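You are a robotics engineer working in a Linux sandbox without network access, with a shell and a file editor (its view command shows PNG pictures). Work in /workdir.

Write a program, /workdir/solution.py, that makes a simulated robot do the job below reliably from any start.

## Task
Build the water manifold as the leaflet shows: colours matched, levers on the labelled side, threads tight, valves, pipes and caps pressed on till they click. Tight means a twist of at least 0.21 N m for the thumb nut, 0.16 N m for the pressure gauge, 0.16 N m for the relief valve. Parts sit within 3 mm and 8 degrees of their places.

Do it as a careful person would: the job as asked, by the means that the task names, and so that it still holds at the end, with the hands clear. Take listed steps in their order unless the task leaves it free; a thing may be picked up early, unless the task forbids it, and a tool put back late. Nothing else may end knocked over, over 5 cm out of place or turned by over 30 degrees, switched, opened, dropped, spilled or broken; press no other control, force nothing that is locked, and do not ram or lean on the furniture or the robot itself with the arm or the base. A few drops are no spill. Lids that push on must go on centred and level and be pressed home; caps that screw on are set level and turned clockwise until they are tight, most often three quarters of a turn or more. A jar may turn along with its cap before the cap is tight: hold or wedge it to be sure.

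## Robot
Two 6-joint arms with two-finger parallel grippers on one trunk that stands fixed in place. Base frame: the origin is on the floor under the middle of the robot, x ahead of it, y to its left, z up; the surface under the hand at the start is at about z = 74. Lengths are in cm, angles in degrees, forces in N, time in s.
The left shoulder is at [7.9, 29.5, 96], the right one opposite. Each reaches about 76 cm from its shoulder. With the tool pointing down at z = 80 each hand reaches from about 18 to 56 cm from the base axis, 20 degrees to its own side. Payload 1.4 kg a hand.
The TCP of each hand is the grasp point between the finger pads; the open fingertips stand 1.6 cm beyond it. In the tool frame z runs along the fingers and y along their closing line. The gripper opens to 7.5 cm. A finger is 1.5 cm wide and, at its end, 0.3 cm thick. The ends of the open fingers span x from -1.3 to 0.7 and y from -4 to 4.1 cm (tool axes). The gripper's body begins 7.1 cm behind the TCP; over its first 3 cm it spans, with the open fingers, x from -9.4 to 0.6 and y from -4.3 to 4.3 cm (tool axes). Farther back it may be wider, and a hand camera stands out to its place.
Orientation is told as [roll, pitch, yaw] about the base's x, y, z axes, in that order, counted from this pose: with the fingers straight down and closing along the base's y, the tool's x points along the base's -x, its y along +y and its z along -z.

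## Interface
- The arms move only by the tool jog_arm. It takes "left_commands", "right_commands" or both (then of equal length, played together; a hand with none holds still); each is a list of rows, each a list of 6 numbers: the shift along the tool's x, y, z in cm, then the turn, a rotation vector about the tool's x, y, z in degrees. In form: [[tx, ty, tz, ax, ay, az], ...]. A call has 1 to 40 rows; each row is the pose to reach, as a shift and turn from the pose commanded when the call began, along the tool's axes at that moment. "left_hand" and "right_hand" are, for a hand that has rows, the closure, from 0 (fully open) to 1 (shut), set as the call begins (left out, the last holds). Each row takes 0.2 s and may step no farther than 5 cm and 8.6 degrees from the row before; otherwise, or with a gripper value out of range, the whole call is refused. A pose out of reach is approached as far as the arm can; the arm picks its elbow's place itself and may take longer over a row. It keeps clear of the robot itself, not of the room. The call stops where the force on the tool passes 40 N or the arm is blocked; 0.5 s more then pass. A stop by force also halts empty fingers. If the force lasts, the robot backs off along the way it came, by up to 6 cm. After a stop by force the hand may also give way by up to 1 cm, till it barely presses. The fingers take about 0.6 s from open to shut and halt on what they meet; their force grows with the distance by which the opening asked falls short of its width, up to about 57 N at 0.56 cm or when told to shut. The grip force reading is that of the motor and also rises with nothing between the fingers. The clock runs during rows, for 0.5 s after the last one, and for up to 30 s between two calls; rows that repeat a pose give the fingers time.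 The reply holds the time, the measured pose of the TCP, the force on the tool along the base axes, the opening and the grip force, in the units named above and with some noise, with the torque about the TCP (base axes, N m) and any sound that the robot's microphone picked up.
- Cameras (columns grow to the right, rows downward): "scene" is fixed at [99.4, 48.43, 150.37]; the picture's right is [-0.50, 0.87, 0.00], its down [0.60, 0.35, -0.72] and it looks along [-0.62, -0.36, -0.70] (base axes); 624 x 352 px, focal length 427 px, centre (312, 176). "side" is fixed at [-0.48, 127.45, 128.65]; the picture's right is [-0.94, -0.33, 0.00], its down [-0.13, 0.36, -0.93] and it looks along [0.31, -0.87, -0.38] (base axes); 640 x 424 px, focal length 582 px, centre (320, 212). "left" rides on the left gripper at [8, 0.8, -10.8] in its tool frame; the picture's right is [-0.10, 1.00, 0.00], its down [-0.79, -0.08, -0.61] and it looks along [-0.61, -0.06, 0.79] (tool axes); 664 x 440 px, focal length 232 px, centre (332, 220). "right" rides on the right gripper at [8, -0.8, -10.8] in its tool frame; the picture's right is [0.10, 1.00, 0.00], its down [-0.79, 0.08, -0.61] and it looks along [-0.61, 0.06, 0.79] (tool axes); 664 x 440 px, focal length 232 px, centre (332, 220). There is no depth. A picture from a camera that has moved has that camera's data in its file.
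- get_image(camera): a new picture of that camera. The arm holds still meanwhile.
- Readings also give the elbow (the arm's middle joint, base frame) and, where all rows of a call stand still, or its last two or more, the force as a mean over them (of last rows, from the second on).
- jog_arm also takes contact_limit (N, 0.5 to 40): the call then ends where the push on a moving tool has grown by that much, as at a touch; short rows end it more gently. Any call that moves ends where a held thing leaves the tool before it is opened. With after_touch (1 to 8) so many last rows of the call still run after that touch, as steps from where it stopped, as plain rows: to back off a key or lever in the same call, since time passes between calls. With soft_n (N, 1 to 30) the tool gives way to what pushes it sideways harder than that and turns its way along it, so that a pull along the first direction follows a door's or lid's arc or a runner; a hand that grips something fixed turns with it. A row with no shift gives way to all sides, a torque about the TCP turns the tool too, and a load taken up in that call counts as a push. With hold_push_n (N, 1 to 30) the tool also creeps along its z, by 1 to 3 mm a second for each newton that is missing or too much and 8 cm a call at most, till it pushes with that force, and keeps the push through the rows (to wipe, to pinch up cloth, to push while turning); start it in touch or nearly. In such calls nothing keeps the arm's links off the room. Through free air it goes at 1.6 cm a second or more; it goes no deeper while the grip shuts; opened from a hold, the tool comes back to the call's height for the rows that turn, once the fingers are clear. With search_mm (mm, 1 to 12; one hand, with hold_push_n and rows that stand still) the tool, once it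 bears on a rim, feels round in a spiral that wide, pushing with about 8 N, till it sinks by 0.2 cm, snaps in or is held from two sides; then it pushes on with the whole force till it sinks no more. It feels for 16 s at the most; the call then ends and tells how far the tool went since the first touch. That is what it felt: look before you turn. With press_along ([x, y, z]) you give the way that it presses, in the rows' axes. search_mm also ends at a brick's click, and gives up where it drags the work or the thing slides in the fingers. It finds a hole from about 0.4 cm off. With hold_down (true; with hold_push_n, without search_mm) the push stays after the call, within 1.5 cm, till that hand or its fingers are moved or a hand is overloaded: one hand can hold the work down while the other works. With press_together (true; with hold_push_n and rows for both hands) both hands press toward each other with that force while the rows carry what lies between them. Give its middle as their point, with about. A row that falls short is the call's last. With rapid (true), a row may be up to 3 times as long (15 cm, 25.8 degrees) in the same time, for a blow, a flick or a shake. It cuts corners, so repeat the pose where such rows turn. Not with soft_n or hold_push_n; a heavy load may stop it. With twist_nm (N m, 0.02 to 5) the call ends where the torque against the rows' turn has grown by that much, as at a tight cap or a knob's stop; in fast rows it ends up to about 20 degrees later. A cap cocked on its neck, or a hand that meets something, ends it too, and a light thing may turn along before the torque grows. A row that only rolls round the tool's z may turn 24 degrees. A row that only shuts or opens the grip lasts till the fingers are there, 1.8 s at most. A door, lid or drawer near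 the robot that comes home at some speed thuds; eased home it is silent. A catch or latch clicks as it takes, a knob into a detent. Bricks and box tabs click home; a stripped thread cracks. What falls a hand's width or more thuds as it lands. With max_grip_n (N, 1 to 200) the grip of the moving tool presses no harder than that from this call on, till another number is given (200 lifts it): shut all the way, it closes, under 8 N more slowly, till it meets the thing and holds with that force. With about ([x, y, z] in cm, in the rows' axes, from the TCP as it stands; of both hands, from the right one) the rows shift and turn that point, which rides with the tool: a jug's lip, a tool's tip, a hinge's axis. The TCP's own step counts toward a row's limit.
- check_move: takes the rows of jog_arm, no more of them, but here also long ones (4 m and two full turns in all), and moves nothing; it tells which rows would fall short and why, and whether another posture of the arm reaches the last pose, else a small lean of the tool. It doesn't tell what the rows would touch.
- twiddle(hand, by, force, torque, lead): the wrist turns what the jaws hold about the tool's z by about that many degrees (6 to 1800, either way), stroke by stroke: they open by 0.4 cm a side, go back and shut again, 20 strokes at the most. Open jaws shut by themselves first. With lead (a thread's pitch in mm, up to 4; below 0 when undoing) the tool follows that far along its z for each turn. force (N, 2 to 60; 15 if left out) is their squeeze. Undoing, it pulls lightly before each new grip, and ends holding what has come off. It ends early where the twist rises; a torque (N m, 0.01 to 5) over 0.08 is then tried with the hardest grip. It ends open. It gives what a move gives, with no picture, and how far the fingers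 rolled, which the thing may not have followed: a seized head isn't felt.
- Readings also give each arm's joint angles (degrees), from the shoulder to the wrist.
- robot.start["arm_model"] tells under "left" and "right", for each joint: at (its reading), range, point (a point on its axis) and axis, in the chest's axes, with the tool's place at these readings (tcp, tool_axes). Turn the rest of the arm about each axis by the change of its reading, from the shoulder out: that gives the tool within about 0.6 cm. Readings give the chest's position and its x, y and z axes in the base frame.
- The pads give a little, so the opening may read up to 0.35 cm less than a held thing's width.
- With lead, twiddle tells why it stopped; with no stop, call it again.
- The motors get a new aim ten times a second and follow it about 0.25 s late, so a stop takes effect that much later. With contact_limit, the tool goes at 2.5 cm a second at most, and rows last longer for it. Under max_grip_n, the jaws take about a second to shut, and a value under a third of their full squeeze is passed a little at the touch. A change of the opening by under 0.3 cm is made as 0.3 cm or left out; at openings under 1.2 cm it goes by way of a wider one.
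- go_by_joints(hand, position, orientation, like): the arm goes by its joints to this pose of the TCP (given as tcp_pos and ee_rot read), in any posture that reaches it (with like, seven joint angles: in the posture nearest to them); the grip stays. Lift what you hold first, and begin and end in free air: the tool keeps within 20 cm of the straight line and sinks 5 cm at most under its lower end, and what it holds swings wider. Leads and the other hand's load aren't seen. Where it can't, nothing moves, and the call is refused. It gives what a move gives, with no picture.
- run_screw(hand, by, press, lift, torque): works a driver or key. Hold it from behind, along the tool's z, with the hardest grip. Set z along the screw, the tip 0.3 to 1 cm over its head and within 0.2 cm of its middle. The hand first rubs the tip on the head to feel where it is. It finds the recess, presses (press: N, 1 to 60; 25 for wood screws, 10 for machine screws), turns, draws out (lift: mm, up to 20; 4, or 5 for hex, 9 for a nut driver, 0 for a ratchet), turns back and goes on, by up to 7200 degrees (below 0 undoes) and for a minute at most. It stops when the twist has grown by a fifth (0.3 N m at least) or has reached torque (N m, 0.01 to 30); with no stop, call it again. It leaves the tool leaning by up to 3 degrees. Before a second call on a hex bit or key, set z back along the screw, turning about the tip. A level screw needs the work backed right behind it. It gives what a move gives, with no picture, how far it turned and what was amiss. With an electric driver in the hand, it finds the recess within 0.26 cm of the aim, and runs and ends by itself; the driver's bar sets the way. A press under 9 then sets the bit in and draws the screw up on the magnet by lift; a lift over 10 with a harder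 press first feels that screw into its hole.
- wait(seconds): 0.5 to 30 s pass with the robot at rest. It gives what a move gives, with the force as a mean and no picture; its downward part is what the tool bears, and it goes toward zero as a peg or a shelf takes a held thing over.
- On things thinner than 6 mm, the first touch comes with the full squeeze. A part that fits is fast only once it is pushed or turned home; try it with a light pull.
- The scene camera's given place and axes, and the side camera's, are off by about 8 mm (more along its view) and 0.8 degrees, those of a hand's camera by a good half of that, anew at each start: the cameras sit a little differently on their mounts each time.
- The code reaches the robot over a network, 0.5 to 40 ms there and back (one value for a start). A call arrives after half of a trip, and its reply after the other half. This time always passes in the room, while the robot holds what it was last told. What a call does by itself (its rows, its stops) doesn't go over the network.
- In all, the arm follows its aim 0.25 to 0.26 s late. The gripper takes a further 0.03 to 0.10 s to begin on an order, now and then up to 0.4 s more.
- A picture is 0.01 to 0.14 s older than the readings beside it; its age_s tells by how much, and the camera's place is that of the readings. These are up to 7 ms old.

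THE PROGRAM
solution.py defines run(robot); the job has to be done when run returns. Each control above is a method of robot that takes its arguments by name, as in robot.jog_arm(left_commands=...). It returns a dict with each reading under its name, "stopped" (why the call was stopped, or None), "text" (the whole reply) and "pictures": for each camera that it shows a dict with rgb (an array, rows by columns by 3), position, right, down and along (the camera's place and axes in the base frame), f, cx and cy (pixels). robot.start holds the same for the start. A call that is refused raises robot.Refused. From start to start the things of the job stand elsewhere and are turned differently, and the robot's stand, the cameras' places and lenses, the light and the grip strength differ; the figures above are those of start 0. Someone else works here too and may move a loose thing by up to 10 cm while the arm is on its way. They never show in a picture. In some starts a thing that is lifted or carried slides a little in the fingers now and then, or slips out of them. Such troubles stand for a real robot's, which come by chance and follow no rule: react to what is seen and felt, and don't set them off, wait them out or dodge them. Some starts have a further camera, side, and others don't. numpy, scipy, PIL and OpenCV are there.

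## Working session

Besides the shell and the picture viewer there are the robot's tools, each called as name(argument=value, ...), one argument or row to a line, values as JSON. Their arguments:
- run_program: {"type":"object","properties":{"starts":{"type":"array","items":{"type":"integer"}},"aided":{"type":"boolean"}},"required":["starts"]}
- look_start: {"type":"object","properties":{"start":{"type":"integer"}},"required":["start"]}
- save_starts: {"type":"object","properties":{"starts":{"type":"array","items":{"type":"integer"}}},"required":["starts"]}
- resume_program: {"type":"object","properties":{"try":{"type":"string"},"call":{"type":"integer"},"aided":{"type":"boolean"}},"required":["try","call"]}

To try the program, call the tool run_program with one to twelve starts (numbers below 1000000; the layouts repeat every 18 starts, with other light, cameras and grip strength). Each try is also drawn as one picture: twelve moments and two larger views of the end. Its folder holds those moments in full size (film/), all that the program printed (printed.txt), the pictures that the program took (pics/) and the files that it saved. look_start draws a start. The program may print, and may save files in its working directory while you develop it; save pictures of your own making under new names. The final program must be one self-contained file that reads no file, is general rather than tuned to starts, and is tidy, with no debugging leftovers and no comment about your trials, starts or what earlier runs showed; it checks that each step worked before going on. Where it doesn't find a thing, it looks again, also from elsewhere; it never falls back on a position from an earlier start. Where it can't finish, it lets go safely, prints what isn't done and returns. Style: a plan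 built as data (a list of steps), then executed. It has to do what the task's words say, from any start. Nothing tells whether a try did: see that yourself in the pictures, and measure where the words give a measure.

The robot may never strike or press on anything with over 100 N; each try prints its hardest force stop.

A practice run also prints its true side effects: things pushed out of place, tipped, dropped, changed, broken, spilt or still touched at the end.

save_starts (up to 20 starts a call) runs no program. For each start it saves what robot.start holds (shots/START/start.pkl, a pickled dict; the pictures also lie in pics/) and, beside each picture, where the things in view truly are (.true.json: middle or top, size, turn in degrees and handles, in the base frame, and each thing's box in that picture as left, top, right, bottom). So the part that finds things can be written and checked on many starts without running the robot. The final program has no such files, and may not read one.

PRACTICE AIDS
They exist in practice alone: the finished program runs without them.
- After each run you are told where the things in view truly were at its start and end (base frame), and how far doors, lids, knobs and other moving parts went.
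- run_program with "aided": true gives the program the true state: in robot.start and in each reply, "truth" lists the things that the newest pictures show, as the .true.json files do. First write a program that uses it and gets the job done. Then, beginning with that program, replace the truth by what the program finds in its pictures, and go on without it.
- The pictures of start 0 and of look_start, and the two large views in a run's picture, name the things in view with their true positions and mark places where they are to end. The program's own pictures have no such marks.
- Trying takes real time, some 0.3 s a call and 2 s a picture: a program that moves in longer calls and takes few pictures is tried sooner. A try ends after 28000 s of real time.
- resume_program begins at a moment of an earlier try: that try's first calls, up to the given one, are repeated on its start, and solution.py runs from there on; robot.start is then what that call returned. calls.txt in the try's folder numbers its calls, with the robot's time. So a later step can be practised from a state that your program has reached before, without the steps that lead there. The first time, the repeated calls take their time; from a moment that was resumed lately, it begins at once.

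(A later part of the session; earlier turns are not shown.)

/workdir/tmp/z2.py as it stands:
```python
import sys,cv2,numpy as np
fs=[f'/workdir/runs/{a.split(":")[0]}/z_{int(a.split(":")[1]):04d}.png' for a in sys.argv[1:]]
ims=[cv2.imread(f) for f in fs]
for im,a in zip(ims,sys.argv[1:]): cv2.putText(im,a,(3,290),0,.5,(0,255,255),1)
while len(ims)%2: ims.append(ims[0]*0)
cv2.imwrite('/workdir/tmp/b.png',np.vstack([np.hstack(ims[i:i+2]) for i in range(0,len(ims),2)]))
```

```bash
cd /workdir && W=200 ./lg 032_start101 0 400 "step\|sink" | head -70
```

```text
[35] fingers 0.71 [0.26 -0.16 -0.04 0.05 -0.62 0.1 ]
[63] fingers 0.73 [0.54 -0.43 -0.01 0.09 0.11 -0.51]
[123] leaflet 0.73 [0. 0. 2. 15.03 -6.94 0. ]
[123] found manifold bar [36.66 -1.03 76.01] 1.0 0.55 0.59
[123] found pressure gauge [33.48 -22.92 76.78] 1.0 0.8 0.7
[123] found white lever valve [53.38 24.69 77.16] 1.0 0.9 0.91
[123] found relief valve [33.23 -40.79 75.63] 0.11 0.92 0.84
[123] found blue lever valve [49.13 42.8 75.64] -0.0 0.81 0.79
[123] found red pipe [39.46 -44.12 75.46] 0.03 0.91 0.86
[123] found blue pipe [61.08 -39.06 74.91] 0.04 0.91 0.86
[123] found green lever valve [56.81 36.78 75.91] -0.0 0.8 0.65
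[123] found white pipe [52.95 -25.16 77.88] 1.0 0.86 0.89
[123] found red lever valve [62.45 27.18 75.19] 0.0 0.74 0.66
[123] found test cap [45.41 -25.16 75.55] 1.0 0.93 0.99
[123] found test cap [55.53 -40.94 75.52] 1.0 0.96 0.96
[123] found test cap [33.8 -33.88 75.54] 1.0 0.87 0.98
[123] found test cap [45.4 -41.98 75.59] 1.0 0.94 0.99
[123] found green pipe [53.05 -36.25 77.74] 1.0 0.89 0.8
[123] found thumb nut [33.94 33.49 75.08] 1.0 0.78 0.91
[123] found spacer sleeve [32.65 47.97 75.01] 1.0 0.77 0.99
[123] found spacer sleeve [36.79 43.32 75.62] 1.0 0.74 0.96
[123] found thumb nut [40.73 48.95 74.8 ] 1.0 0.59 0.59
[123] survey 18 missing [] trays {1: array([0. , -4.25, 34. ]), -1: array([0. , -5.5, -32.5])}
[123] checkpoint prepared real 478 cpu 30
[123] checkpoint == spacer at the inlet end sim 187.9
[123] carry spacer sleeve [36.79 43.32 75.62] 1.0 l w2.17 -15>-15
[127] track spacer sleeve -1.0 0.0 0 [0. 0. 0. 0. 0. 0.]
[127] track spacer sleeve -1.0 0.0 0 [0. 0. 0. 0.74 0.74 0. ]
[127] TROUBLE spacer at the inlet end the spacer sleeve is not where it was 
[127] checkpoint == spacer at the inlet end sim 213.9
[138] found spacer sleeve [43.37 39.43 75.53] 1.0 0.76 0.95
[138] survey 3 missing [] trays {1: array([0. , -4.25, 34. ]), -1: array([0. , -5.5, -32.5])}
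[138] carry spacer sleeve [43.37 39.43 75.53] 1.0 l w2.17 -10>-10
[141] track spacer sleeve 0.88 0.92 55 [0.01 -0.01 -0. -0.01 -0.17 -0.01]
[141] track spacer sleeve 0.88 0.92 55 [0.01 -0. -0. -0.01 -0.17 -0.01]
[145] track spacer sleeve 0.92 0.91 114 [0.04 -0.02 -0. -0. 0.01 0.02]
[145] track spacer sleeve 0.92 0.91 114 [0.04 -0.02 -0. -0. 0.01 0.02]
[147] down [0.01 0.09 0.09 -0.03 -0.02 -0.05] open 4.78 F[1. 1. 1.]
[148] shut 2.11 2.17 [0.11 -0.1 0.11 0.06 -0. 0.03]
[152] held 35 0.97 [-0.01 0.16 0.04 0.07 -0. -0.04] | other 34 [-0.02 0.09 -0.04 0.1 0. -0.08] 2.11
[155] held 36 1.0 [-0.01 0.01 -0.01 0.02 -0. -0.02] | other 36 [-0.01 0.05 0. 0.02 -0. -0.02] 2.11
[155] mount 138 176 [0.43 -1.2 0.37 0.63 0.71 0.04]
[158] plate 128 0.82 [-0.29 0.08 -0.12 -0.39 0.22 -0.1 ]
[161] held 36 1.0 [-0.02 -0.02 -0.04 0.01 0. -0.01] | other 36 [-0.02 -0.18 -0.06 0.01 0. -0.01] 2.11
[161] mount 139 172 [0.27 -0.96 0.38 0.95 0.67 0.04]
[165] held 30 0.83 [-0.02 -0.02 -0.06 0. 0. -0.01] | other 31 [0.01 -4.23 0.01 0.01 0. -0.09] 2.11
[165] mount 16 192 [0.31 -0.44 0.06 0.05 0.22 -0.17]
[233] is in? [-0.31 0.19 -0.04 -0.49 1.39 0.23]
[237] held 36 1.0 [-0.02 -0.05 -0.05 0. -0. -0. ] | other 36 [-0.02 -0.27 -0.03 0. -0. -0.01] 2.11
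[237] mount 169 177 [-0.07 -0.65 0.23 0.93 1.06 0.08]
[240] plate 144 0.75 [0.06 -0.08 0.25 0.73 0.79 0.11]
[243] held 36 1.0 [-0.01 -0.05 -0.03 -0. -0. 0. ] | other 36 [0. -0.25 -0.04 -0.01 -0. 0. ] 2.11
[243] mount 168 182 [-0.01 -0.34 -0.05 0.29 0.23 0.11]
[247] held 35 0.97 [-0.03 -0.04 -0.02 0.01 0. -0.01] | other 34 [-0.03 -0.32 0.01 0.01 0. -0.02] 2.11
[247] mount 173 183 [-0.03 -0.43 0.02 0.29 0.32 0.14]
[275] is in? [-0.1 -0.43 0.17 0.11 0.09 0.02]
[281] inspect [49, 49, 16] 64 [-0.13 -0.37 -0. 0.05 0.04 0.16] T(0.1 15.2 0.9 t0 y77)
[281] checkpoint == spacer at the far end sim 357.2
[281] carry spacer sleeve [32.1 49.1 75.1] 1.0 l w2.17 -40>-40
[284] track spacer sleeve 0.19 0.31 21 [-0.01 -0.01 -0. 0.16 0.51 -0.01]
[284] track spacer sleeve 0.99 0.68 45 [-0.01 -0. 0. 0.65 0.92 0.22]
[288] track spacer sleeve 0.99 0.99 140 [-0.08 -0.1 0. -0.33 -0.25 0.31]
[288] track spacer sleeve 0.99 0.99 138 [-0.09 -0.09 0. -0.26 -0.19 0.26]
[292] down [0.01 0.24 0.25 -0.05 0. 0.01] open 4.78 F[1. -1. -1.]
[293] shut 1.96 2.17 [0.09 0.17 -0.17 0.04 0.01 0.03]
[297] held 34 1.0 [-0.09 -0.26 0.07 -0.07 0. -0.05] | other 33 [-0.06 -1.05 0.06 -0.12 -0. 0.03] 1.96
[300] held 34 1.0 [-0.03 -0.17 0.02 -0. 0. -0. ] | other 34 [-0.03 -0.37 0.02 -0.01 0. 0.01] 1.96
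[300] mount 90 101 [-0.14 0.03 -0.23 -0.32 -0.19 0.36]
[304] held 35 1.0 [-0.06 -0.24 0.05 -0. -0. -0. ] | other 34 [-0.06 -0.66 0.05 -0.02 -0. 0.02] 1.96
[304] mount 101 120 [-0.11 -0.05 -0.37 -0.35 -0.28 0.35]
```

```bash
cd /workdir && cat src/60_world.py src/40_arm.py
```

```text
# ---------------------------------------------------------------- calibration on the fingers and the plate

def table_map(shot, image, height, origin, shape, cell):
    """An image's values on a level grid; rows run along x, columns along y. Unseen cells are NaN."""
    xs, ys = np.meshgrid(*(origin[k] + cell * np.arange(shape[k]) for k in (0, 1)), indexing="ij")
    points = np.dstack([xs, ys, np.full(shape, height)])
    return np.where(shot.shows(points), shot.sample(image, shot.project(points)), np.nan)


def search_plate(shot):
    """The plate's rough pose from one picture, or None."""
    origin, cell = np.array([10.0, -50.0]), 0.5
    grey = np.nan_to_num(table_map(shot, shot.odds(GREY), TABLE + PLATE_TOP, origin, (120, 200), cell) - 0.5)
    xs, ys = np.meshgrid(*[cell * np.arange(-42, 43)] * 2, indexing="ij")
    best = (0.3, None)
    for yaw in np.arange(-90, 90, 3) * DEG:
        across, along = xs * math.cos(yaw) + ys * math.sin(yaw), ys * math.cos(yaw) - xs * math.sin(yaw)
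        out = np.maximum(abs(across) - PLATE_WIDTH / 2, abs(along) - PLATE_LENGTH / 2)
        kernel = (out < 0) / (out < 0).sum() - ((out > 0) & (out < 2)) / ((out > 0) & (out < 2)).sum()
        score = cv2.filter2D(grey, -1, kernel, borderType=cv2.BORDER_CONSTANT)
        if score.max() > best[0]:
            cells = np.array(np.unravel_index(score.argmax(), score.shape))
            best = (score.max(), pose([*(origin + cell * cells), TABLE], turn(yaw * Z)))
    return best[1]


def sight_plate(arm, shot, plate, others=(), guess=None):
    """Corrects a picture's pose by the plate's edges. Gives the fit, or None if they are not where they should be."""
    spread = arm.calibration.uncertainty(shot.told[0], shot.camera)
    doubt = 4 * math.sqrt(np.trace(spread[:3, :3]) + np.trace(spread[3:, 3:]) / 400) * shot.focal
    reaches = [reach for reach in (25, 16, 10, 6) if reach < doubt] + [6, 4, 2.5, 1.5]
    spread = carried(4 * spread, shot.origin, plate[:3, 3])
    fit = refine([shot], PLATE, plate if guess is None else guess, spread, others, reaches, spacing=5)
    if fit.hits < 30 or fit.share < 0.5:
        return None
    change = carried(np.linalg.inv(fit.information + 1e-3 * np.eye(6)), fit.frame[:3, 3], shot.origin)
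    shot.camera = plate @ inverse(fit.frame) @ shot.camera
    fit.information = np.linalg.inv(change)
    return fit


def sight_fingers(arm, shots):
    """Finds the camera's true place on the hand from the outline of the open fingers."""
    solids = [Solid(apply(frame, solid.corners), BLACK)
              for _, frame in hand_bodies(arm.width)[:2] for solid in FINGER[:2]]
    hilts = [(FINGER[2:], frame) for _, frame in hand_bodies(arm.width)[:2]]
    views = [copy.copy(shot) for shot in shots]
    for view in views:
        view.camera, view.hand = arm.told_lens, []
    points, _, normals, _, _ = outline(views[0], solids, np.eye(4), hilts, 3.0)
    normals, points = normals[points[:, 0] > -1.5], points[points[:, 0] > -1.5]
    light = np.mean([np.log(cv2.GaussianBlur(view.rgb[..., 0].astype(np.float32), (0, 0), 1) + 10) for view in views], 0)
    best = (-np.inf, None)
    for depth in np.arange(-2.4, 2.5, 0.15):
        shifts = (lattice(0.08, 25) + depth * Z) @ arm.told_lens[:3, :3].T
        pixels = views[0].project(points + shifts[:, None])
        outer, inner = (Shot.sample(light, pixels + side * normals) for side in (2, -2))
        scores = np.clip(outer - inner, -0.2, 0.6).mean(1)
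        if scores.max() > best[0]:
            best = (scores.max(), shifts[scores.argmax()])
    shift = best[1]
    spread = carried(spreads(0.3, 0.3, 0.4, 0.4), arm.told_lens[:3, 3], np.zeros(3))
    fit = refine(views, solids, pose(shift), spread, hilts, (8, 6, 4, 2.5, 1.5))
    log('fingers', round(fit.share, 2), tw(np.eye(4), fit.frame))
    if fit.share < 0.4:
        raise Trouble(f"the {arm.side} camera does not show its fingers clearly")
    arm.lens = inverse(fit.frame) @ arm.told_lens
    return fit


def plate_information(shot, plate, rim):
    """About how much these points of the plate's rim would tell of the camera's pose."""
    pixels = shot.project(rim)
    ends = abs(apply(inverse(plate), rim)[:, 1]) > PLATE_LENGTH / 2 - 0.1
    slopes = []
    for axis, use in ((plate[:3, 1], np.ones(len(rim), bool)), (plate[:3, 0], ends)):
        normals = unit((shot.project(rim + 0.1 * axis) - pixels) @ [[0, -1], [1, 0]])
        slopes.append(edge_misses(pose(shot.origin), shot, (rim - shot.origin)[use], pixels[use], normals[use])[1])
    slopes = np.vstack(slopes)
    return 4 * slopes.T @ slopes


def telling_view(arm, plate, shot, random):
    """The pose, among many that show the plate well, that adds most to the arm's calibration."""
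    count = 1500
    targets = apply(plate, np.c_[random.uniform(-4, 4, count), random.uniform(-10, 10, count), np.zeros(count)])
    tools, rays = arm.aimed(targets, random.uniform(19, 30, count), random.uniform(-100, 100, count) * DEG,
                            random.uniform(-40, 15, count) * DEG, random.uniform(-30, 30, count) * DEG, -20 * DEG)
    joints = arm.solve(tools)
    rim = apply(plate, [(x * PLATE_WIDTH / 2, y * PLATE_LENGTH / 2, PLATE_TOP)
                        for x in (-1, 1) for y in np.linspace(-1, 1, 8)])
    view, costs = copy.copy(shot), np.full(count, 50.0)
    for k in np.flatnonzero((arm.chain.margin(joints) > 4 * DEG) & (rays[:, 2] < -0.8))[:150]:
        view.camera = tools[k] @ arm.lens
        seen = view.shows(rim)
        if seen.sum() >= 11 and seen[[0, 7, 8, 15]].sum() >= 3:
            spread = arm.calibration.uncertainty(joints[k], view.camera)
            gain = spread @ plate_information(view, plate, rim[seen])
            costs[k] = -np.linalg.slogdet(np.eye(6) + gain)[1]
    return arm.first_free(tools, costs)


def calibrate(arm, scene, views=9):
    """Looks at the plate from many postures till the arm knows where its camera and fingers are."""
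    random, shots = np.random.default_rng(0), []
    for x, y, yaw in [(27, 12, -10), (24, 20, 0), (30, 0, -20), (32, 25, -30), (22, 5, 10)]:
        arm.travel(tool_pose((x, y * arm.sign, 96), yaw * arm.sign * DEG, -10 * DEG))
        shots.append(arm.look())
        guess = search_plate(shots[-1])
        fit = None if guess is None else refine(shots[-1:], PLATE, guess, spreads(3, 3, 2, 1.5), (), (16, 10, 6, 3), 5)
        if fit and fit.share > 0.5:
            break
    else:
        raise Trouble("the mounting plate is nowhere to be seen")
    if scene.plate is None:
        scene.plate = pose([*fit.frame[:2, 3], TABLE], about(Z, heading(fit.frame)))
        scene.leaflet = leaflet_at(scene.plate @ pose(15.5 * X), 10)
    for _ in range(2 * views):
        shot = shots[-1]
        fit = sight_plate(arm, shot, scene.plate, guess=search_plate(shot) if len(arm.calibration.views) < 3 else None)
        if fit:
            arm.calibration.learn(shot.told, shot.camera, fit.information)
            scene.trunk = arm.calibration.foot
        if len(arm.calibration.views) >= views:
            return sight_fingers(arm, shots)
        arm.travel(telling_view(arm, scene.plate, shot, random))
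        shots.append(arm.look())
    raise Trouble(f"the {arm.side} camera could not be calibrated on the plate")


def place_trunk(arms, scene):
    """Puts the robot's own body into the scene, between the two arms' feet."""
    told = np.array([arm.chain.points[0] for arm in arms])
    true = np.array([apply(arm.calibration.foot, arm.chain.points[0]) for arm in arms])
    rotation = about(Z, angle_about(Z, told[0] - told[1], true[0] - true[1]))
    scene.trunk = pose((true.mean(0) - rotation @ told.mean(0)) * [1, 1, 0], rotation)


def park(arm):
    """Takes the hand out of the way, high up at the arm's own side."""
    place = arm.calibration.foot @ tool_pose((27, 42 * arm.sign, 98), 20 * arm.sign * DEG)
    if size(twist_between(arm.tool, place)) > 3:
        arm.travel(place, None if arm.held else OPEN)


# ---------------------------------------------------------------- keeping track of the table

def well_shown(shot, scene, places):
    """Which places of the table a picture shows from near enough and from above."""
    towards = places - shot.origin
    distance = np.linalg.norm(towards, axis=1)
    good = shot.shows(places) & shot.shows(places + 4 * Z) & (distance < 36) & (towards[:, 2] < -0.62 * distance)
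    blocked = cast([(TRUNK, scene.trunk), *scene.leaflet], shot.origin, unit(towards[good] + 2 * Z))[0]
    good[good] = blocked > distance[good]
    return good


def scan(arm, scene, places, random, times=2, most=9):
    """Takes pictures till nearly all places have been shown so many times."""
    needs, shots = np.full(len(places), float(times)), []
    view = arm.look()
    while len(shots) < most and needs.sum() > 0.015 * len(places):
        count = 1200
        targets = random.choice(places, count, p=needs / needs.sum())
        tools, _ = arm.aimed(targets, random.uniform(22, 30, count), random.uniform(-110, 110, count) * DEG,
                             random.uniform(-40, 20, count) * DEG, random.uniform(-25, 25, count) * DEG)
        gains = np.zeros(count)
        for k in np.flatnonzero((arm.margin(tools) > 4 * DEG) & (tools[:, 2, 3] > TABLE + 11))[:160]:
            view.camera = tools[k] @ arm.lens
            gains[k] = needs ** 2 @ well_shown(view, scene, places)
        if gains.max() < 0.01 * len(places):
            break
        arm.travel(arm.first_free(tools, -10 * gains / gains.max()), OPEN)
        shots.append(arm.look())
        needs = np.maximum(needs - well_shown(shots[-1], scene, places), 0)
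    return shots


def table_places(scene):
    """Places on the table, all round the plate, at which loose parts may lie."""
    places = apply(scene.plate, np.c_[tuple(combinations(np.arange(-22, 19, 2.0), np.arange(-56, 57, 2.0), [0]))])
    (stand,), foot = scene.leaflet[0]
    behind = stand.distance(apply(inverse(foot), places + Z)) < 0
    return places[~behind & (apply(inverse(scene.trunk), places)[:, 0] > 14)]


def leaflet_at(frame, spare):
    """The room that the leaflet's stand takes behind the middle of its foot edge, with some to spare."""
    half = LEAFLET_WIDTH / 2 + spare
    return [([Solid([(LEAFLET_SLOPE * z + depth, y, z) for z in (0, LEAFLET_HEIGHT + spare) for y in (-half, half)
                     for depth in (-min(spare, 3.5), 25)], WHITE)], frame)]


def search_leaflet(shots, scene):
    """The pose of the leaflet's foot edge, where the table's wood ends behind the plate; None if it is not seen."""
    cell, shape = 0.5, (70, 170)
    origin = scene.plate[:2, 3] + [0, -42]
    maps = np.array([table_map(shot, shot.odds(WOOD), TABLE, origin, shape, cell) - 0.5 for shot in shots])
    wood = np.nansum(maps, 0) / (np.isfinite(maps).sum(0) + 0.5)
    xs, ys = np.meshgrid(*[cell * np.arange(-52, 53)] * 2, indexing="ij")
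    best = (0.4, None)
    for yaw in heading(scene.plate) + np.arange(-20, 21) * DEG:
        across = xs * math.cos(yaw) + ys * math.sin(yaw)
        out = np.maximum(-across, abs(ys * math.cos(yaw) - xs * math.sin(yaw)) - LEAFLET_WIDTH / 2)
        inside, around = (out < 0) & (across < 2), (out > 0) & (out < 2) & (across < 2)
        score = cv2.filter2D(wood, -1, around / around.sum() - inside / inside.sum(), borderType=cv2.BORDER_CONSTANT)
        if score.max() > best[0]:
            cells = np.array(np.unravel_index(score.argmax(), score.shape))
            best = (score.max(), pose([*(origin + cell * cells), TABLE], about(Z, yaw)))
    log('leaflet', round(best[0], 2), None if best[1] is None else tw(np.eye(4), inverse(scene.plate) @ best[1]))
    return best[1]


def search_tray(shots, scene, side):
    """The pose of the tray on one side of the plate, from the shade along its rim; None if there is none."""
    cell, shape = 0.25, (220, 240)
    origin = scene.plate[:2, 3] + [-30, 35 * side - 30]
    ridges = []
    for shot in shots:
        light = np.log(cv2.GaussianBlur(shot.rgb[..., 0].astype(np.float32), (0, 0), 0.8) + 10)
        flat = table_map(shot, light, TABLE + 0.6, origin, shape, cell)
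        ridges.append([np.clip(ndimage.uniform_filter1d(np.nan_to_num(flat), 9, axis) - flat, 0, 0.15)
                       + 0 * ndimage.correlate1d(flat, np.ones(9), axis) for axis in (0, 1)])
    ridges = np.nansum(ridges, 0) / (np.isfinite(ridges).sum(0) + 0.5)
    xs, ys = np.meshgrid(*[cell * np.arange(-72, 73)] * 2, indexing="ij")
    best = (0.025, None)
    for yaw in heading(scene.plate) + np.arange(-12, 12.5, 1.5) * DEG:
        across = abs(xs * math.cos(yaw) + ys * math.sin(yaw)) - TRAY_LENGTH / 2 + 0.25
        along = abs(ys * math.cos(yaw) - xs * math.sin(yaw)) - TRAY_WIDTH / 2 + 0.25
        kernels = [np.exp(-(a / 0.45) ** 2) * (b < 0) for a, b in ((across, along), (along, across))]
        score = sum(cv2.filter2D(ridge, -1, kernel / kernel.sum() / 2, borderType=cv2.BORDER_CONSTANT)
                    for ridge, kernel in zip(ridges, kernels))
        if score.max() > best[0]:
            cells = np.array(np.unravel_index(score.argmax(), score.shape))
            best = (score.max(), pose([*(origin + cell * cells), TABLE], about(Z, yaw)))
    return best[1]


# ---------------------------------------------------------------- arm geometry and calibration

class Chain:
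    """Forward and inverse kinematics of one arm as its motors tell them."""

    JOINTS = [0, 1, 3, 4, 5, 6]
    STIFFNESS = np.array([80, 80, 80, 10, 10, 10])
    MASSES = np.array([[0, 0, 0, 0, 0, 0, 0], [0, 0.7, 0.7, 0, 0, 0, 0], [0, 0, 0.5, 0.5, 0, 0, 0],
                       [0, 0, 0, 0, 0.45, 0, 0], [0, 0, 0, 0, 0, 0.4, 0], [0, 0, 0, 0, 0, 0.35, 0.35]])
    SHARES = np.cumsum(MASSES[::-1], 0)[::-1]

    def __init__(self, model, chest):
        def of(key):
            return np.array(model[key], float)[self.JOINTS]
        self.rest, self.limits = of("at") * DEG, of("range") * DEG
        self.points, self.axes = of("point") + chest, unit(of("axis"))
        self.tool = pose(np.array(model["tcp"]) + chest, turn(rotvec_of(np.array(model["tool_axes"]).T)))
        self.wrist = self.points[4] + self.axes[4] * (self.axes[4] @ (self.points[5] - self.points[4]))
        self.wrist_in_tool = apply(inverse(self.tool), self.wrist)

    def forward(self, joints):
        """The tool's pose, and each joint's axis and a point on it."""
        motions = swing(about(self.axes, joints - self.rest), self.points)
        for k in range(1, 6):
            motions[..., k, :, :] = motions[..., k - 1, :, :] @ motions[..., k, :, :]
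        return motions[..., 5, :, :] @ self.tool, turned(motions, self.axes), apply(motions, self.points)

    def weight_torques(self, tool, axes, points):
        moments = self.SHARES @ np.concatenate([points, tool[..., None, :3, 3]], -2)
        levers = moments - self.SHARES.sum(1)[:, None] * points
        return 0.0981 * (axes[..., 1] * levers[..., 0] - axes[..., 0] * levers[..., 1])

    def levers(self, joints, point):
        """Each joint's torque, in N m, for each newton with which the hand pushes down at a point."""
        _, axes, points = self.forward(joints)
        return -np.cross(axes, point - points)[..., 2] / 100

    def most_push(self, joints, point):
        """The push at a point beyond which the wrist gives way so far that the arm counts as blocked."""
        return 11 * DEG / abs(self.levers(joints, point) / self.STIFFNESS)[..., 3:].max(-1)

    def backward(self, tool):
        """Joint angles for a pose, elbow up; NaN where the arm is too short."""
        axes, points = self.axes, self.points
        pitch = axes[1]
        base = angle_about(axes[0], self.wrist - points[0], apply(tool, self.wrist_in_tool) - points[0])
        flat = swing(about(axes[0], -base), points[0]) @ tool
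        change = flat[..., :3, :3] @ self.tool[:3, :3].T
        roll_axis = change @ axes[5]
        side_axis = np.cross(pitch, roll_axis) * np.sign(np.cross(pitch, axes[5]) @ axes[4])
        bend = angle_about(pitch, axes[4], side_axis)
        bent = about(pitch, bend)
        span = apply(flat, self.wrist_in_tool) + bent @ (points[3] - self.wrist) - points[1]
        upper, lower = points[2] - points[1], points[3] - points[2]
        cosine = (dot(span, span) - upper @ upper - lower @ lower) / (2 * size(upper) * size(lower))
        elbow = np.arccos(np.where(abs(cosine) < 1, cosine, np.nan)) - angle_about(pitch, upper, lower)
        shoulder = angle_about(pitch, upper + about(pitch, elbow) @ lower, span)
        side = angle_about(bent @ axes[4], bent @ axes[5], roll_axis)
        roll = angle_about(roll_axis, bent @ axes[4], change @ axes[4])
        return wrap(self.rest + np.stack([base, shoulder, elbow, bend - shoulder - elbow, side, roll], -1))

    def margin(self, joints):
        """How far the joints stay from their limits, with 3 degrees for each cm of reach that is left."""
        upper, lower = self.points[2] - self.points[1], self.points[3] - self.points[2]
        span = upper + about(self.axes[1], joints[..., 2] - self.rest[2]) @ lower
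        spare = (size(upper) + size(lower) - np.linalg.norm(span, axis=-1)) * 3 * DEG
        limits = np.minimum(joints - self.limits[:, 0], self.limits[:, 1] - joints).min(-1)
        return np.nan_to_num(np.minimum(limits, spare), nan=-1.0)


class Calibration:
    """Where the hand camera truly is, given what the motors tell.

    The unknowns are the pose of the arm's foot, the joints' zero errors, their sag under weight and the
    camera's pose on the last link. They are fitted to the views of the mounting plate.
    """

    PRIOR = np.r_[0, -0.9 * DEG, 0, 0, 0, 0, np.zeros(4), np.array([0.05, 0.08, 0.45, 1.0]) * DEG, np.zeros(6)]
    SPREAD = np.r_[np.array([0.3, 0.4, 8.0]) * DEG, 6.0, 6.0, 0.5, np.array([0.9, 0.9, 2.5, 2.5]) * DEG,
                   np.array([0.04, 0.08, 0.2, 0.4]) * DEG, np.array([0.6, 0.6, 4.0]) * DEG, 0.6, 0.6, 0.6]
    JITTER = np.array([0.09, 0.03, 0.03, 0.04, 0.04, 0.04]) * DEG
    PLAY = 0.11 * DEG

    def __init__(self, chain):
        self.chain, self.values, self.views = chain, self.PRIOR.copy(), []
        self.covariance = np.diag(self.SPREAD ** 2)

    @property
    def foot(self):
        """The rigid motion from the told pose of the arm's foot to the true one."""
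        return pose(self.values[3:6]) @ swing(turn(self.values[:3]), self.chain.points[0])

    @property
    def give(self):
        """How far each joint bends for a N m without its motor telling."""
        return np.r_[0, self.values[10:14], 0]

    def arm_error(self, joints, slack=0.0):
        """The rigid motion from the told pose of the last link to the true one."""
        values = self.values
        told, axes, points = self.chain.forward(joints)
        bent = joints + np.r_[slack, values[6:10], 0] + self.give * self.chain.weight_torques(told, axes, points)
        return self.foot @ self.chain.forward(bent)[0] @ inverse(told)

    def mount_error(self, told_lens):
        """The camera's true pose in the told axes of the tool."""
        return nudged(told_lens, self.values[14:])

    def camera(self, joints, slack, told_tool, told_lens):
        return self.arm_error(joints, slack) @ told_tool @ self.mount_error(told_lens)

    def sensitivity(self, joints, camera):
        """The camera's twist for each unknown, and the covariance that the joints' play adds."""
        tool, axes, points = self.chain.forward(joints)
        at, none = camera[:3, 3], np.zeros((3, 3))
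        by_joint = np.c_[axes, np.cross(axes, at - points)]
        weights = self.chain.weight_torques(tool, axes, points)[1:5, None]
        rows = np.vstack([np.c_[np.eye(3), np.cross(np.eye(3), at - points[0])], np.c_[none, np.eye(3)],
                          by_joint[1:5], by_joint[1:5] * weights,
                          np.c_[tool[:3, :3].T, none], np.c_[none, tool[:3, :3].T]])
        play = by_joint.T @ np.diag(self.JITTER ** 2) @ by_joint
        return rows.T, play + np.diag([0.03 * DEG] * 3 + [0.02] * 3) ** 2

    def uncertainty(self, joints, camera):
        slopes, play = self.sensitivity(joints, camera)
        return slopes @ self.covariance @ slopes.T + play

    def learn(self, told, camera, information):
        """Adds a measured camera pose and fits the unknowns anew."""
        slopes, play = self.sensitivity(told[0], camera)
        weight = np.linalg.inv(np.linalg.inv(information + 1e-3 * np.eye(6)) + play)
        self.views.append((told, camera, slopes, weight))
        for _ in range(3):
            normal = np.diag(self.SPREAD ** -2.0)
            pull = normal @ (self.PRIOR - self.values)
            for view, seen, slopes, weight in self.views:
                miss = twist_between(self.camera(*view), seen)
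                trust = 1.0 if seen is camera and _ == 0 else 1 / (1 + miss @ weight @ miss / 40)
                normal = normal + trust * slopes.T @ weight @ slopes
                pull = pull + trust * slopes.T @ weight @ miss
            self.covariance = np.linalg.inv(normal)
            self.values = self.values + self.covariance @ pull
```

```bash
cd /workdir && W=220 ./lg 032_start98 1620 1720 | head -70
```

```text
[1622] inspect [72, 72, 18] 72 [-0.12 0.07 -0. -0.01 -0.02 0.06] T(-0.1 -2.4 15.0 t0 y-32)
[1622] checkpoint == last lever check at valve 1 sim 2187.9
[1626] lever 68 99 [0.12 -0.12 -0.14 -0.02 -0.01 0.02] from [-6.74 -3.49 14.84] TRUE 0.0 (plate -90.0)
[1626] checkpoint == last lever check at valve 2 sim 2197.4
[1629] lever 74 97 [0.14 -0.18 0.88 -0.06 0.03 0.07] from [-5.97 -2.28 15.53] TRUE 1.0 (plate -90.0)
[1629] checkpoint == last lever check at valve 3 sim 2201.7
[1633] lever 58 97 [-0.28 -0.14 7.11 -0.01 0.01 0.04] from [-5.81 3.44 15.68] TRUE 0.0 (plate -90.0)
[1636] lever 40 90 [-0.16 -0.16 21.17 -0.01 0.02 0.02] from [-5.81 3.44 15.67] TRUE 0.0 (plate -90.0)
[1639] lever 72 97 [0.04 -0.24 0.1 -0.02 -0.01 0.04] from [-5.27 -4.34 15.22] TRUE 0.0 (plate -90.0)
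[1639] carry white lever valve [38.56 -3.07 82.3 ] 1.0 r w2.34 -75>-75
[1649] track white lever valve 0.47 0.49 107 [-0.07 -0.01 -6.43 0.2 -0.12 -0.22]
[1649] track white lever valve 0.47 0.5 108 [-0.06 -0.02 -6.22 0.21 -0.11 -0.16]
[1658] down [-0.34 0.06 -0.43 0.08 -0.16 -0.01] open 3.55 F[-0. -2. 2.]
[1659] shut 2.33 2.34 [-0.36 0.06 -0.29 0.06 -0.15 -0.04]
[1660] YAW white lever valve -96.0
[1661] squared [-0.05 -0.21 0.5 -0.04 -0.03 0.03] [0.06 0.04 0.11] T(-0.6 -2.3 5.9 t0 y-97)
[1662] sink [0.2 -1.82 -0.92 0.27 -0.13 -0.2 ] push 0.5 F[-6. -4. 7.] T(-0.6 -2.3 5.9 t0 y-98)
[1663] sink [0.18 -1.92 -0.92 0.27 -0.13 -0.19] push 0.6 F[-5. -2. 8.] T(-0.6 -2.3 5.9 t0 y-98)
[1663] most push 12
[1664] YAW white lever valve -99.0
[1664] press 5 [-0.05 0.25 -1.66 0.2 -0.01 -0.06] trim [-0.08 0.96 -0.06] F[-2. -2. 4.] [-0.01 -0.21 0.01] None T(-0.6 -2.3 5.9 t1 y-99)
[1665] press 2 [-0.14 0.32 -1.71 0.19 -0.06 -0.09] trim [-0.05 0.69 0.32] F[-2. 1. 1.] [0.07 -0.06 -0.07] None T(-0.6 -2.3 5.9 t1 y-99)
[1666] press 1 [0.1 0.29 -1.53 0.18 -0.07 -0.09] trim [0.03 0.43 0.67] F[-1. 0. -0.] [-0.02 -0.04 -0.08] None T(-0.6 -2.3 5.9 t1 y-99)
[1667] press 0 [0.08 0.12 -1.21 0.17 -0.09 -0.11] trim [-0.03 0.22 0.87] F[-2. 0. 1.] [0.03 0.06 -0.03] None T(-0.6 -2.3 5.9 t1 y-99)
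[1672] inspect [63, 34, 24] 219 [-0.16 -1.29 -0. -0.01 0. 0.02] T(-0.6 -2.3 5.9 t1 y-99)
[1675] inspect [42, 42, 30] 103 [0.14 0.47 0. -0.02 0.01 0.09] T(-0.6 -2.3 5.9 t1 y-99)
[1675] TROUBLE last lever check at valve 3 the white lever valve had to be turned by 7 degrees 
[1675] checkpoint == last lever check at valve 3 sim 2272.6
[1678] lever 40 100 [-0.03 0.32 -1.58 -0. -0.01 0.09] from [-5.13 -0.21 15.37] TRUE -9.0 (plate -90.0)
[1681] lever 58 100 [-0.16 0.7 -8.59 -0.01 -0.01 0.07] from [-5.14 -0.22 15.38] TRUE -9.0 (plate -90.0)
[1684] lever 40 100 [0.11 -0.24 10.01 0. 0. 0.14] from [-5.14 -0.21 15.39] TRUE -9.0 (plate -90.0)
[1684] carry white lever valve [38.6 -3.09 82.3 ] 1.0 l w2.34 -75>-75
[1699] track white lever valve 0.32 0.55 141 [-0.17 0.01 -0.11 0.03 -0.06 0.14]
[1699] track white lever valve 0.34 0.53 135 [-0.16 0.01 -0. 0.07 -0.07 0.14]
[1702] down [0.3 0.25 0.28 -0.01 0.06 -0.04] open 3.55 F[1. -0. 0.]
[1703] shut 2.33 2.34 [0.34 0.45 -0.15 -0.06 -0.03 -0.1 ]
[1704] YAW white lever valve -90.0
[1704] squared [0.5 0.05 0.52 0.16 0.09 -0.03] [-0.2 0. -0.25] T(-0.6 -2.4 5.9 t2 y-90)
[1705] sink [0.17 -1.22 1.82 0.13 -0.04 0.07] push 0.65 F[-8. 4. 6.] T(-0.6 -2.4 5.9 t2 y-90)
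[1705] most push 14
[1706] press 5 [0.03 -0.64 2.72 0.11 -0.2 0.15] trim [-0.09 0.61 0.05] F[-5. 1. 6.] [-0.03 -0.1 -0.01] None T(-0.5 -2.4 5.9 t2 y-89)
[1707] press 2 [-0.25 -0.05 2.8 0.08 -0.14 0.15] trim [-0.1 0.84 -0.4 ] F[-4. -1. 1.] [0. -0.18 0.07] None T(-0.5 -2.4 5.9 t3 y-89)
[1708] press 1 [-0.09 -0.02 2.75 0.07 -0.1 0.14] trim [0.04 0.74 -0.83] F[-3. -1. 2.] [0.04 -0.05 0.11] None T(-0.5 -2.4 5.9 t3 y-89)
[1709] press 0 [-0.1 -0.18 2.44 0.08 -0.07 0.15] trim [0.08 0.64 -1.17] F[-4. -1. 1.] [0.01 0.08 0.12] None T(-0.5 -2.4 5.9 t3 y-89)
[1714] inspect [108, 79, 67] 229 [0.23 0.95 -0. -0.01 -0. 0.08] T(-0.5 -2.4 5.9 t3 y-89)
[1714] TROUBLE last lever check at valve 3 the white lever valve had to be turned by -9 degrees 
[1716] checkpoint == last lever check at valve 3 sim 2332.9
[1717] YAW blue lever valve -75.0
[1717] YAW white lever valve -73.0
[1717] YAW green lever valve -74.0
[1720] lever 0 88 [0. 0. -5. 0. 0. 0.] from [-5.63 3.42 15.83] TRUE 1.0 (plate -74.0)
```

```bash
cd /workdir && for r in runs/032_start{90,91,93,94,96,97,98,103,104}; do echo "== $r"; grep -a "lever [0-9]\|YAW\|checkpoint == \(lever check at valve 1\|last lever check at valve 1\|cap 1\)" $r/dbg.txt | sed 's/  */ /g; s/\[ /[/g' | awk '/checkpoint/{printf "\n  %s %s %s: ",$4,$5,$1; next} /YAW/{printf " Y%s%s=%s",$3,$1,$6; next} {n=split($0,a,"TRUE "); split(a[2],b," "); printf " (%s/%s %s t%s)",$3,$4,$7,b[1]}'; echo; done
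```

```text
== runs/032_start90
 Yblue[1007]=-90.0 Yred[1221]=-91.0 Ywhite[1276]=-90.0 Ygreen[1407]=-92.0
  lever check [1416]:  (118/145 -1.01 t0.0) (115/144 -1.48 t-1.0) (104/148 -0.11 t0.0) (64/132 -15.1 t-2.0) (120/133 -3.06 t-2.0) (121/145 -1.36 t-2.0)
  cap 1 [1655]:  Ygreen[1845]=-88.0
  last lever [1854]:  (68/99 -0.55 t-1.0) (69/95 -0.58 t-1.0) (103/128 -0.01 t0.0) (72/116 1.72 t2.0)
== runs/032_start91
 Yblue[934]=-89.0 Yred[1046]=-88.0 Ywhite[1098]=-89.0 Ygreen[1210]=-87.0
  lever check [1219]:  (83/149 6.63 t0.0) (133/137 -0.43 t0.0) (130/137 1.06 t0.0) (115/144 1.6 t1.0) (124/144 -0.24 t0.0) (107/141 1.37 t2.0)
  cap 1 [1484]: 
  last lever [1687]:  (57/96 -0.31 t0.0) (62/74 3.43 t1.0) (74/78 -0.07 t1.0) (75/78 2.66 t1.0) (72/112 -0.05 t0.0) (54/95 1.55 t2.0)
== runs/032_start93
 Yblue[940]=-77.0 Yred[995]=-99.0 Ywhite[1046]=-89.0 Ygreen[1106]=-71.0
  lever check [1115]:  (121/130 11.89 t13.0) (126/137 12.24 t13.0) (111/162 12.09 t13.0) Yblue[1137]=-88.0
  lever check [1149]:  (115/145 -1.03 t0.0) (110/132 -8.05 t-8.0) (129/136 -9.86 t-8.0) (123/136 -8.25 t-8.0) Yred[1177]=-92.0 (113/144 -0.98 t-1.0) (73/150 8.77 t1.0) (116/140 0.81 t1.0) (120/145 0.8 t1.0) (119/137 17.41 t19.0) (128/145 18.11 t19.0) (135/177 18.64 t19.0) Ygreen[1221]=-87.0 (117/152 0.22 t1.0)
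  cap 1 [1486]: 
  last lever [1704]:  (65/104 0.34 t0.0) (64/88 -0.88 t-1.0) (72/90 0.65 t1.0) (84/112 1.11 t1.0)
== runs/032_start94
 Yblue[1062]=-89.0 Yred[1190]=-90.0 Ywhite[1308]=-89.0 Ygreen[1394]=-89.0
  lever check [1403]:  (80/147 4.93 t1.0) (131/136 0.05 t1.0) (132/138 2.11 t1.0) (102/143 0.52 t0.0) (113/146 0.5 t1.0) (111/148 0.29 t1.0)
  cap 1 [1783]: 
  last lever [2037]:  (76/122 2.17 t1.0) (81/129 4.06 t0.0) (78/128 3.97 t0.0) (80/128 -1.96 t0.0) (29/50 -0.03 t1.0) (61/95 -0.21 t1.0)
== runs/032_start96
 Yblue[797]=-89.0 Yred[912]=-88.0 Ywhite[965]=-88.0 Ygreen[1096]=-89.0
  lever check [1105]:  (127/153 0.61 t1.0) (123/148 1.65 t1.0) (110/148 1.13 t1.0) (124/144 0.12 t0.0)
  cap 1 [1529]: 
  last lever [2016]:  (64/105 0.67 t1.0) (64/91 1.38 t1.0) (64/93 0.23 t1.0) (79/105 -0.61 t-1.0)
== runs/032_start97
 Yblue[838]=-89.0 Yred[962]=-89.0 Ywhite[1096]=-88.0 Ygreen[1244]=-90.0
  lever check [1253]:  (122/153 0.92 t2.0) (113/156 0.8 t1.0) (104/159 1.88 t2.0) (124/154 0.22 t0.0)
  cap 1 [1706]: 
  last lever [2001]:  (81/109 2.77 t2.0) (65/89 0.15 t1.0) (68/91 2.35 t2.0) (74/103 0.02 t0.0)
== runs/032_start98
 Yblue[800]=-91.0 Yred[918]=-89.0 Ywhite[970]=-91.0 Ygreen[1097]=-90.0
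  lever check [1106]:  (124/147 -0.84 t0.0) (121/156 -0.09 t1.0) (107/145 -0.9 t0.0) (112/148 -0.53 t0.0)
  cap 1 [1410]: 
  last lever [1622]:  (68/99 -0.14 t0.0) (74/97 0.88 t1.0) (58/97 7.11 t0.0) (40/90 21.17 t0.0) (72/97 0.1 t0.0) Ywhite[1660]=-96.0 Ywhite[1664]=-99.0 (40/100 -1.58 t-9.0) (58/100 -8.59 t-9.0) (40/100 10.01 t-9.0) Ywhite[1704]=-90.0 Yblue[1717]=-75.0 Ywhite[1717]=-73.0 Ygreen[1717]=-74.0 (0/88 -5. t1.0) (0/88 -5. t1.0) (0/91 0. t1.0) (0/91 0. t1.0) (0/88 -5. t1.0) (0/88 0. t1.0) (0/97 -5. t0.0) (0/98 -5. t0.0) (0/99 10. t0.0) (0/96 0. t0.0) (0/96 -5. t0.0) (0/99 0. t0.0) (0/96 -5. t0.0) (0/97 -5. t0.0) (0/99 0. t0.0) (0/96 -5. t0.0) (0/96 -5. t0.0) (0/98 5. t0.0)
== runs/032_start103
 Yblue[946]=-90.0 Yred[1063]=-88.0 Ywhite[1116]=-90.0 Ygreen[1232]=-90.0
  lever check [1241]:  (120/148 -1.02 t0.0) (108/157 0.93 t2.0) (116/145 -0.44 t0.0) (124/145 -1.15 t0.0)
  cap 1 [1525]: 
  last lever [1724]:  (58/97 -1.02 t0.0) (62/90 1.96 t2.0) (60/91 -0.09 t0.0) (82/109 -0.32 t0.0)
== runs/032_start104
 Yblue[918]=-88.0 Yred[1088]=-88.0 Ywhite[1139]=-89.0 Ygreen[1265]=-92.0
  lever check [1274]:  (96/142 1.37 t2.0) (88/143 2.58 t2.0) (98/136 0.92 t1.0) (99/130 -0.93 t-2.0)
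  cap 1 [1645]: 
  last lever [1890]:  (82/99 0.6 t2.0) (72/129 2.76 t2.0) (65/131 -1.01 t1.0) (69/106 -1.11 t-2.0)
```

```bash
cd /workdir && ./py tmp/z2.py 032_start98:1633 032_start98:1636 032_start98:1639 032_start98:1678 032_start98:1681 032_start98:1626 && cat src/50_motion.py
```

```text
# ---------------------------------------------------------------- moving and looking with one arm

CLEAR = 1.3


class Arm:
    """One arm with its hand camera. Poses are true ones unless they are called told."""

    def __init__(self, robot, side, scene):
        self.robot, self.side, self.sign, self.scene = robot, side, 1 if side == "left" else -1, scene
        self.chain = Chain(robot.start["arm_model"][side], np.array(robot.start["chest position"]))
        self.calibration = Calibration(self.chain)
        self.joints, self.slack, self.held, self.hold, self.held_width = None, 0.0, None, np.eye(4), 0.0
        self.take(robot.wait(seconds=1))
        self.command = self.told
        picture = robot.get_image(camera=side)["pictures"][side]
        self.told_lens = inverse(self.told) @ self.told_camera(picture)
        self.lens = self.told_lens
        self.palette = None

    @staticmethod
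    def told_camera(picture):
        axes = np.c_[picture["right"], picture["down"], picture["along"]]
        return pose(picture["position"], turn(rotvec_of(axes)))

    def take(self, reply):
        def reading(name):
            return np.array(reply[f"{self.side}_{name}"], float)
        rotation = Rotation.from_euler("xyz", reading("ee_rot"), degrees=True).as_matrix()
        self.told = pose(reading("tcp_pos"), rotation @ TOOL_DOWN)
        joints, rough = self.chain.backward(self.told), reading("joint angles")[Chain.JOINTS] * DEG
        if not abs(joints - rough).max() < DEG:
            joints = rough
        if self.joints is not None:
            self.slack = float(np.clip(self.slack - joints[0] + self.joints[0], -Calibration.PLAY, Calibration.PLAY))
        self.joints, self.width = joints, float(reading("width"))
        self.force, self.moment = reading("ft_force"), reading("moment")
        if self.held and any(sound in reply["text"] for sound in ("snap", "click")):
            self.held.clicked = True
        log_force(self, reading("ft_force"), reply)
        return reply

    @property
    def tool(self):
        return self.calibration.camera(self.joints, self.slack, self.told, self.told_lens) @ inverse(self.lens)

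    @property
    def load(self):
        """The pose of the held part."""
        return self.tool @ self.hold

    @property
    def lead(self):
        """How far the command lies below the tool; the soft arm pushes the harder the more that is."""
        return self.told[2, 3] - self.command[2, 3]

    @property
    def link_to_tool(self):
        return self.calibration.mount_error(self.told_lens) @ inverse(self.lens)

    def tool_at(self, joints):
        return self.calibration.arm_error(joints) @ self.chain.forward(joints)[0] @ self.link_to_tool

    def solve(self, tool):
        """The joints that put the tool at a true pose, or at each of many; NaN where it is out of reach."""
        link = tool @ inverse(self.link_to_tool)
        joints = self.chain.backward(inverse(self.calibration.arm_error(self.joints)) @ link)
        for _ in range(3):
            joints = self.chain.backward(inverse(self.calibration.arm_error(joints)) @ link)
        return joints

    def margin(self, tool):
        return self.chain.margin(self.solve(tool))

    def reach(self, tool):
        joints = self.solve(tool)
        if self.chain.margin(joints) < 0:
            raise Trouble(f"the {self.side} arm cannot reach {tool[:3, 3].round(1)}")
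        return joints

    def balls_at(self, joints, width):
        """Balls that cover the hand, the wrist and the forearm."""
        points = self.chain.forward(joints)[2].reshape(-1, 6, 3)
        limb = np.vstack([points[:, 4], *[points[:, 3] * (1 - s) + points[:, 2] * s for s in (0, 0.25, 0.5)]])
        return np.vstack([placed(self.tool_at(joints), hand_balls(width)),
                          placed(self.calibration.foot, balls(limb, 6.0))])

    def own_gap(self, joints, width):
        """How far the hand stays from where the robot would stop it for its own body's sake."""
        return OWN_BODY.gap(placed(self.chain.forward(joints)[0], hand_balls(width)))

    def gap_at(self, joints, obstacles, width=None):
        width = self.width if width is None else width
        spheres = self.balls_at(joints, width)
        if self.held:
            spheres = np.vstack([spheres, placed(self.tool_at(joints) @ self.hold, balls(self.held.kind.skin, 0))])
        return min(obstacles.gap(spheres), 2 * self.own_gap(joints, width))

    def play(self, poses, width=None, **options):
        """Runs through told poses, one a row. Gives the last reply."""
        for first in range(0, len(poses), 40):
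            batch = poses[first:first + 40]
            steps = [inverse(self.command) @ told for told in batch]
            rows = [[*map(float, step[:3, 3]), *map(float, rotvec_of(step[:3, :3]) / DEG)] for step in steps]
            if width is not None:
                options[f"{self.side}_hand"] = float(np.clip(1 - width / OPEN, 0, 1))
            try:
                reply = self.take(self.robot.jog_arm(**{f"{self.side}_commands": rows}, **options))
            except self.robot.Refused as refusal:
                raise Trouble(f"a move of the {self.side} arm was refused: {refusal}") from None
            end = self.told if reply["stopped"] else batch[-1]
            if not reply["stopped"] and (short := re.search(r"\(row (\d+).*short by ([\d.]+)", reply["text"])):
                before, goal = [self.command, *batch][int(short[1]) - 1:][:2]
                step = twist_between(before, goal)
                end = nudged(before, step * max(1 - float(short[2]) / (size(step[3:]) + 1e-6), 0))
                reply["stopped"] = "a row fell short"
            if "leant on" in reply["text"] and not reply["stopped"]:
                reply["stopped"] = "it leant on something"
            self.command = pose(end[:3, 3], turn(rotvec_of(end[:3, :3])))
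            if reply["stopped"]:
                break
        return reply

    def relax(self, width=None):
        """Takes off whatever push the arm exerts."""
        self.play([*self.path(self.told, 2.0), self.told], width)

    def sweep(self, start, goal, stride, twist):
        """Joint angles from one posture to another, in steps no longer than these."""
        count = int(abs(goal - start).max() / twist) + 1
        while True:
            joints = np.linspace(start, goal, count + 1)
            tools = self.chain.forward(joints)[0]
            turns = np.linalg.norm(rotvec_of(tools[1:, :3, :3] @ tools[:-1, :3, :3].swapaxes(1, 2)), axis=1)
            worst = max(turns.max() / twist, np.linalg.norm(np.diff(tools[:, :3, 3], axis=0), axis=1).max() / stride)
            if worst <= 1:
                return joints[1:]
            count = int(count * worst) + 1

    def route(self, goal, width):
        """Postures that lead to a posture through free air, high over the table where that can be done."""
        known, wary, start = self.scene.obstacles(self.held), self.scene.obstacles(self.held, wary=True), self.joints
        need = min(CLEAR, self.gap_at(start, known, width) - 0.1, self.gap_at(goal, known, width) - 0.1)

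        def free(a, b, obstacles=known):
            return self.gap_at(self.sweep(a, b, 1.5, 6 * DEG), obstacles, width) >= need

        def escapes(end):
            tool = self.tool_at(end)
            inwards = unit((self.chain.points[0] - tool[:3, 3]) * [1, 1, 0])
            lifts = [Z * up + inwards * back for up in (3, 6, 9, 13, 18) for back in (0, 3, 8)]
            raised = [joints for joints in self.solve(shifted(tool, lifts)) if self.chain.margin(joints) > 0]
            return [end] + [joints for joints in raised if free(end, joints)]

        if free(start, goal, known if size((self.tool_at(goal) - self.tool)[:2, 3]) < 5 else wary):
            return [goal]
        ends, high = [escapes(start), escapes(goal)], np.array([0, 105, 60, 90]) * DEG
        for obstacles in (wary, known):
            clear = [[joints for joints in each if self.gap_at(joints, obstacles, width) >= need] for each in ends]
            pairs = sorted(itertools.product(*clear), key=lambda pair: size(pair[0] - start) + size(pair[1] - goal))
            ways = pairs[::1 + len(pairs) // 20] + [[a, np.r_[a[0], high, a[5]], np.r_[b[0], high, b[5]], b]
                                                    for a, b in pairs[::-1 - len(pairs) // 8]]
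            for way in ways:
                if all(free(a, b, obstacles) for a, b in zip(way, way[1:])):
                    return [*way, goal]
        raise Trouble(f"the {self.side} arm finds no free way")

    def travel(self, tool, width=None):
        """Goes to a pose through free air."""
        if not abs(self.chain.backward(self.command) - self.joints).max() < 10 * DEG:
            self.relax()
        way = [self.chain.backward(self.command)]
        way += self.route(self.reach(tool), self.width if width is None else max(width, self.width))
        joints = np.vstack([[*self.sweep(a, b, 3.0, 7.5 * DEG), b] for a, b in zip(way, way[1:]) if size(a - b) > 0])
        self.check(self.play(self.chain.forward(joints)[0], width))

    def path(self, goal, step):
        twist = twist_between(self.command, goal)
        count = int(max(size(twist[3:]) / step, size(twist[:3]) / (6 * DEG))) + 1
        return nudged(self.command, twist * np.linspace(0, 1, count + 1)[1:, None])

    def line(self, tool, step=2.0, width=None, **options):
        """Goes straight to a pose."""
        return self.play(self.path(self.chain.forward(self.reach(tool))[0], step), width, **options)

    def shift(self, by, step=2.0, width=None, **options):
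        return self.play(self.path(shifted(self.command, by), step), width, **options)

    @property
    def emptied(self):
        """Whether the part that should be held is gone from between the fingers."""
        return self.held is not None and self.width < 0.6 * self.held_width

    def check(self, reply):
        if self.emptied:
            raise Trouble(f"the {self.held.kind.name} slipped out of the {self.side} hand")
        if reply["stopped"]:
            raise Trouble(f"the {self.side} arm was stopped: {reply['stopped']}")

    def settle(self, tool, within=0.06, height=0.15, rounds=14):
        """Nudges the soft arm till it rests at a pose, but does not lean on what may hold it up."""
        lead = self.command - self.told
        for _ in range(rounds):
            if size((self.command - self.told - lead)[:3, 3]) > 2.5 or self.force[2] > 17:
                log('  held up', self.force, (self.command - self.told - lead)[:3, 3])
                return self.relax()
            miss = twist_between(self.tool, tool)
            if size(miss[3:5]) < within and abs(miss[5]) < height and size(miss[:3]) < 0.8 * DEG:
                return
            miss[3:] *= min(1.0, 1.0 / (size(miss[3:]) + 1e-9))
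            miss[:3] *= min(0.6, 3 * DEG / (size(miss[:3]) + 1e-9))
            self.check(self.play([nudged(self.command, 0.8 * miss)]))

    def look(self):
        self.take(self.robot.wait(seconds=0.5))
        picture = self.robot.get_image(camera=self.side)["pictures"][self.side]
        told = (self.joints, self.slack, self.told_camera(picture) @ inverse(self.told_lens), self.told_lens)
        hand = [(solids, inverse(self.lens) @ frame) for solids, frame in hand_bodies(self.width)]
        camera = self.calibration.camera(*told)
        if self.palette is None:
            self.palette = Palette(wood_colour([Shot(picture, camera, None, hand)]))
        return Shot(picture, camera, self.palette, hand, told)

    def aimed(self, target, distance, yaw, pitch, roll=0.0, drop=-25 * DEG):
        """Tool poses from which the camera shows a point some angle below the picture's middle."""
        cameras = tool_pose((0, 0, 0), yaw, pitch, roll) @ self.lens
        rays = turned(cameras, [0, math.sin(drop), math.cos(drop)])
        cameras[..., :3, 3] = target - rays * np.asarray(distance)[..., None]
        return cameras @ inverse(self.lens), rays

    def first_free(self, tools, costs):
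        """The cheapest of some poses that is in reach and clear of everything."""
        joints, obstacles = self.solve(tools), self.scene.obstacles(self.held)
        order = np.argsort(costs + 0.1 * np.linalg.norm(joints - self.joints, axis=1))
        for k in order[self.chain.margin(joints)[order] > 4 * DEG][:600]:
            if self.gap_at(joints[k], obstacles) >= 1.5:
                return tools[k]
        raise Trouble(f"the {self.side} arm finds no place to look from")

    def look_at(self, target, distance, along=-Z):
        """Takes a picture of a point from about this far and in about this direction."""
        yaw, pitch, roll, far = combinations(np.arange(-135, 136, 15) * DEG, np.arange(-45, 21, 10) * DEG,
                                             np.arange(-30, 31, 15) * DEG, distance * np.array([0.85, 1, 1.2, 1.5]))
        tools, rays = self.aimed(target, far, yaw, pitch, roll)
        hidden = np.isfinite(cast([(TRUNK, self.scene.trunk)], target + 2 * Z, -rays)[0])
        costs = angle_between(rays, along) + abs(far / distance - 1) + 0.3 * abs(roll) + 5 * hidden
        self.travel(self.first_free(tools, costs))
        return self.look()
```

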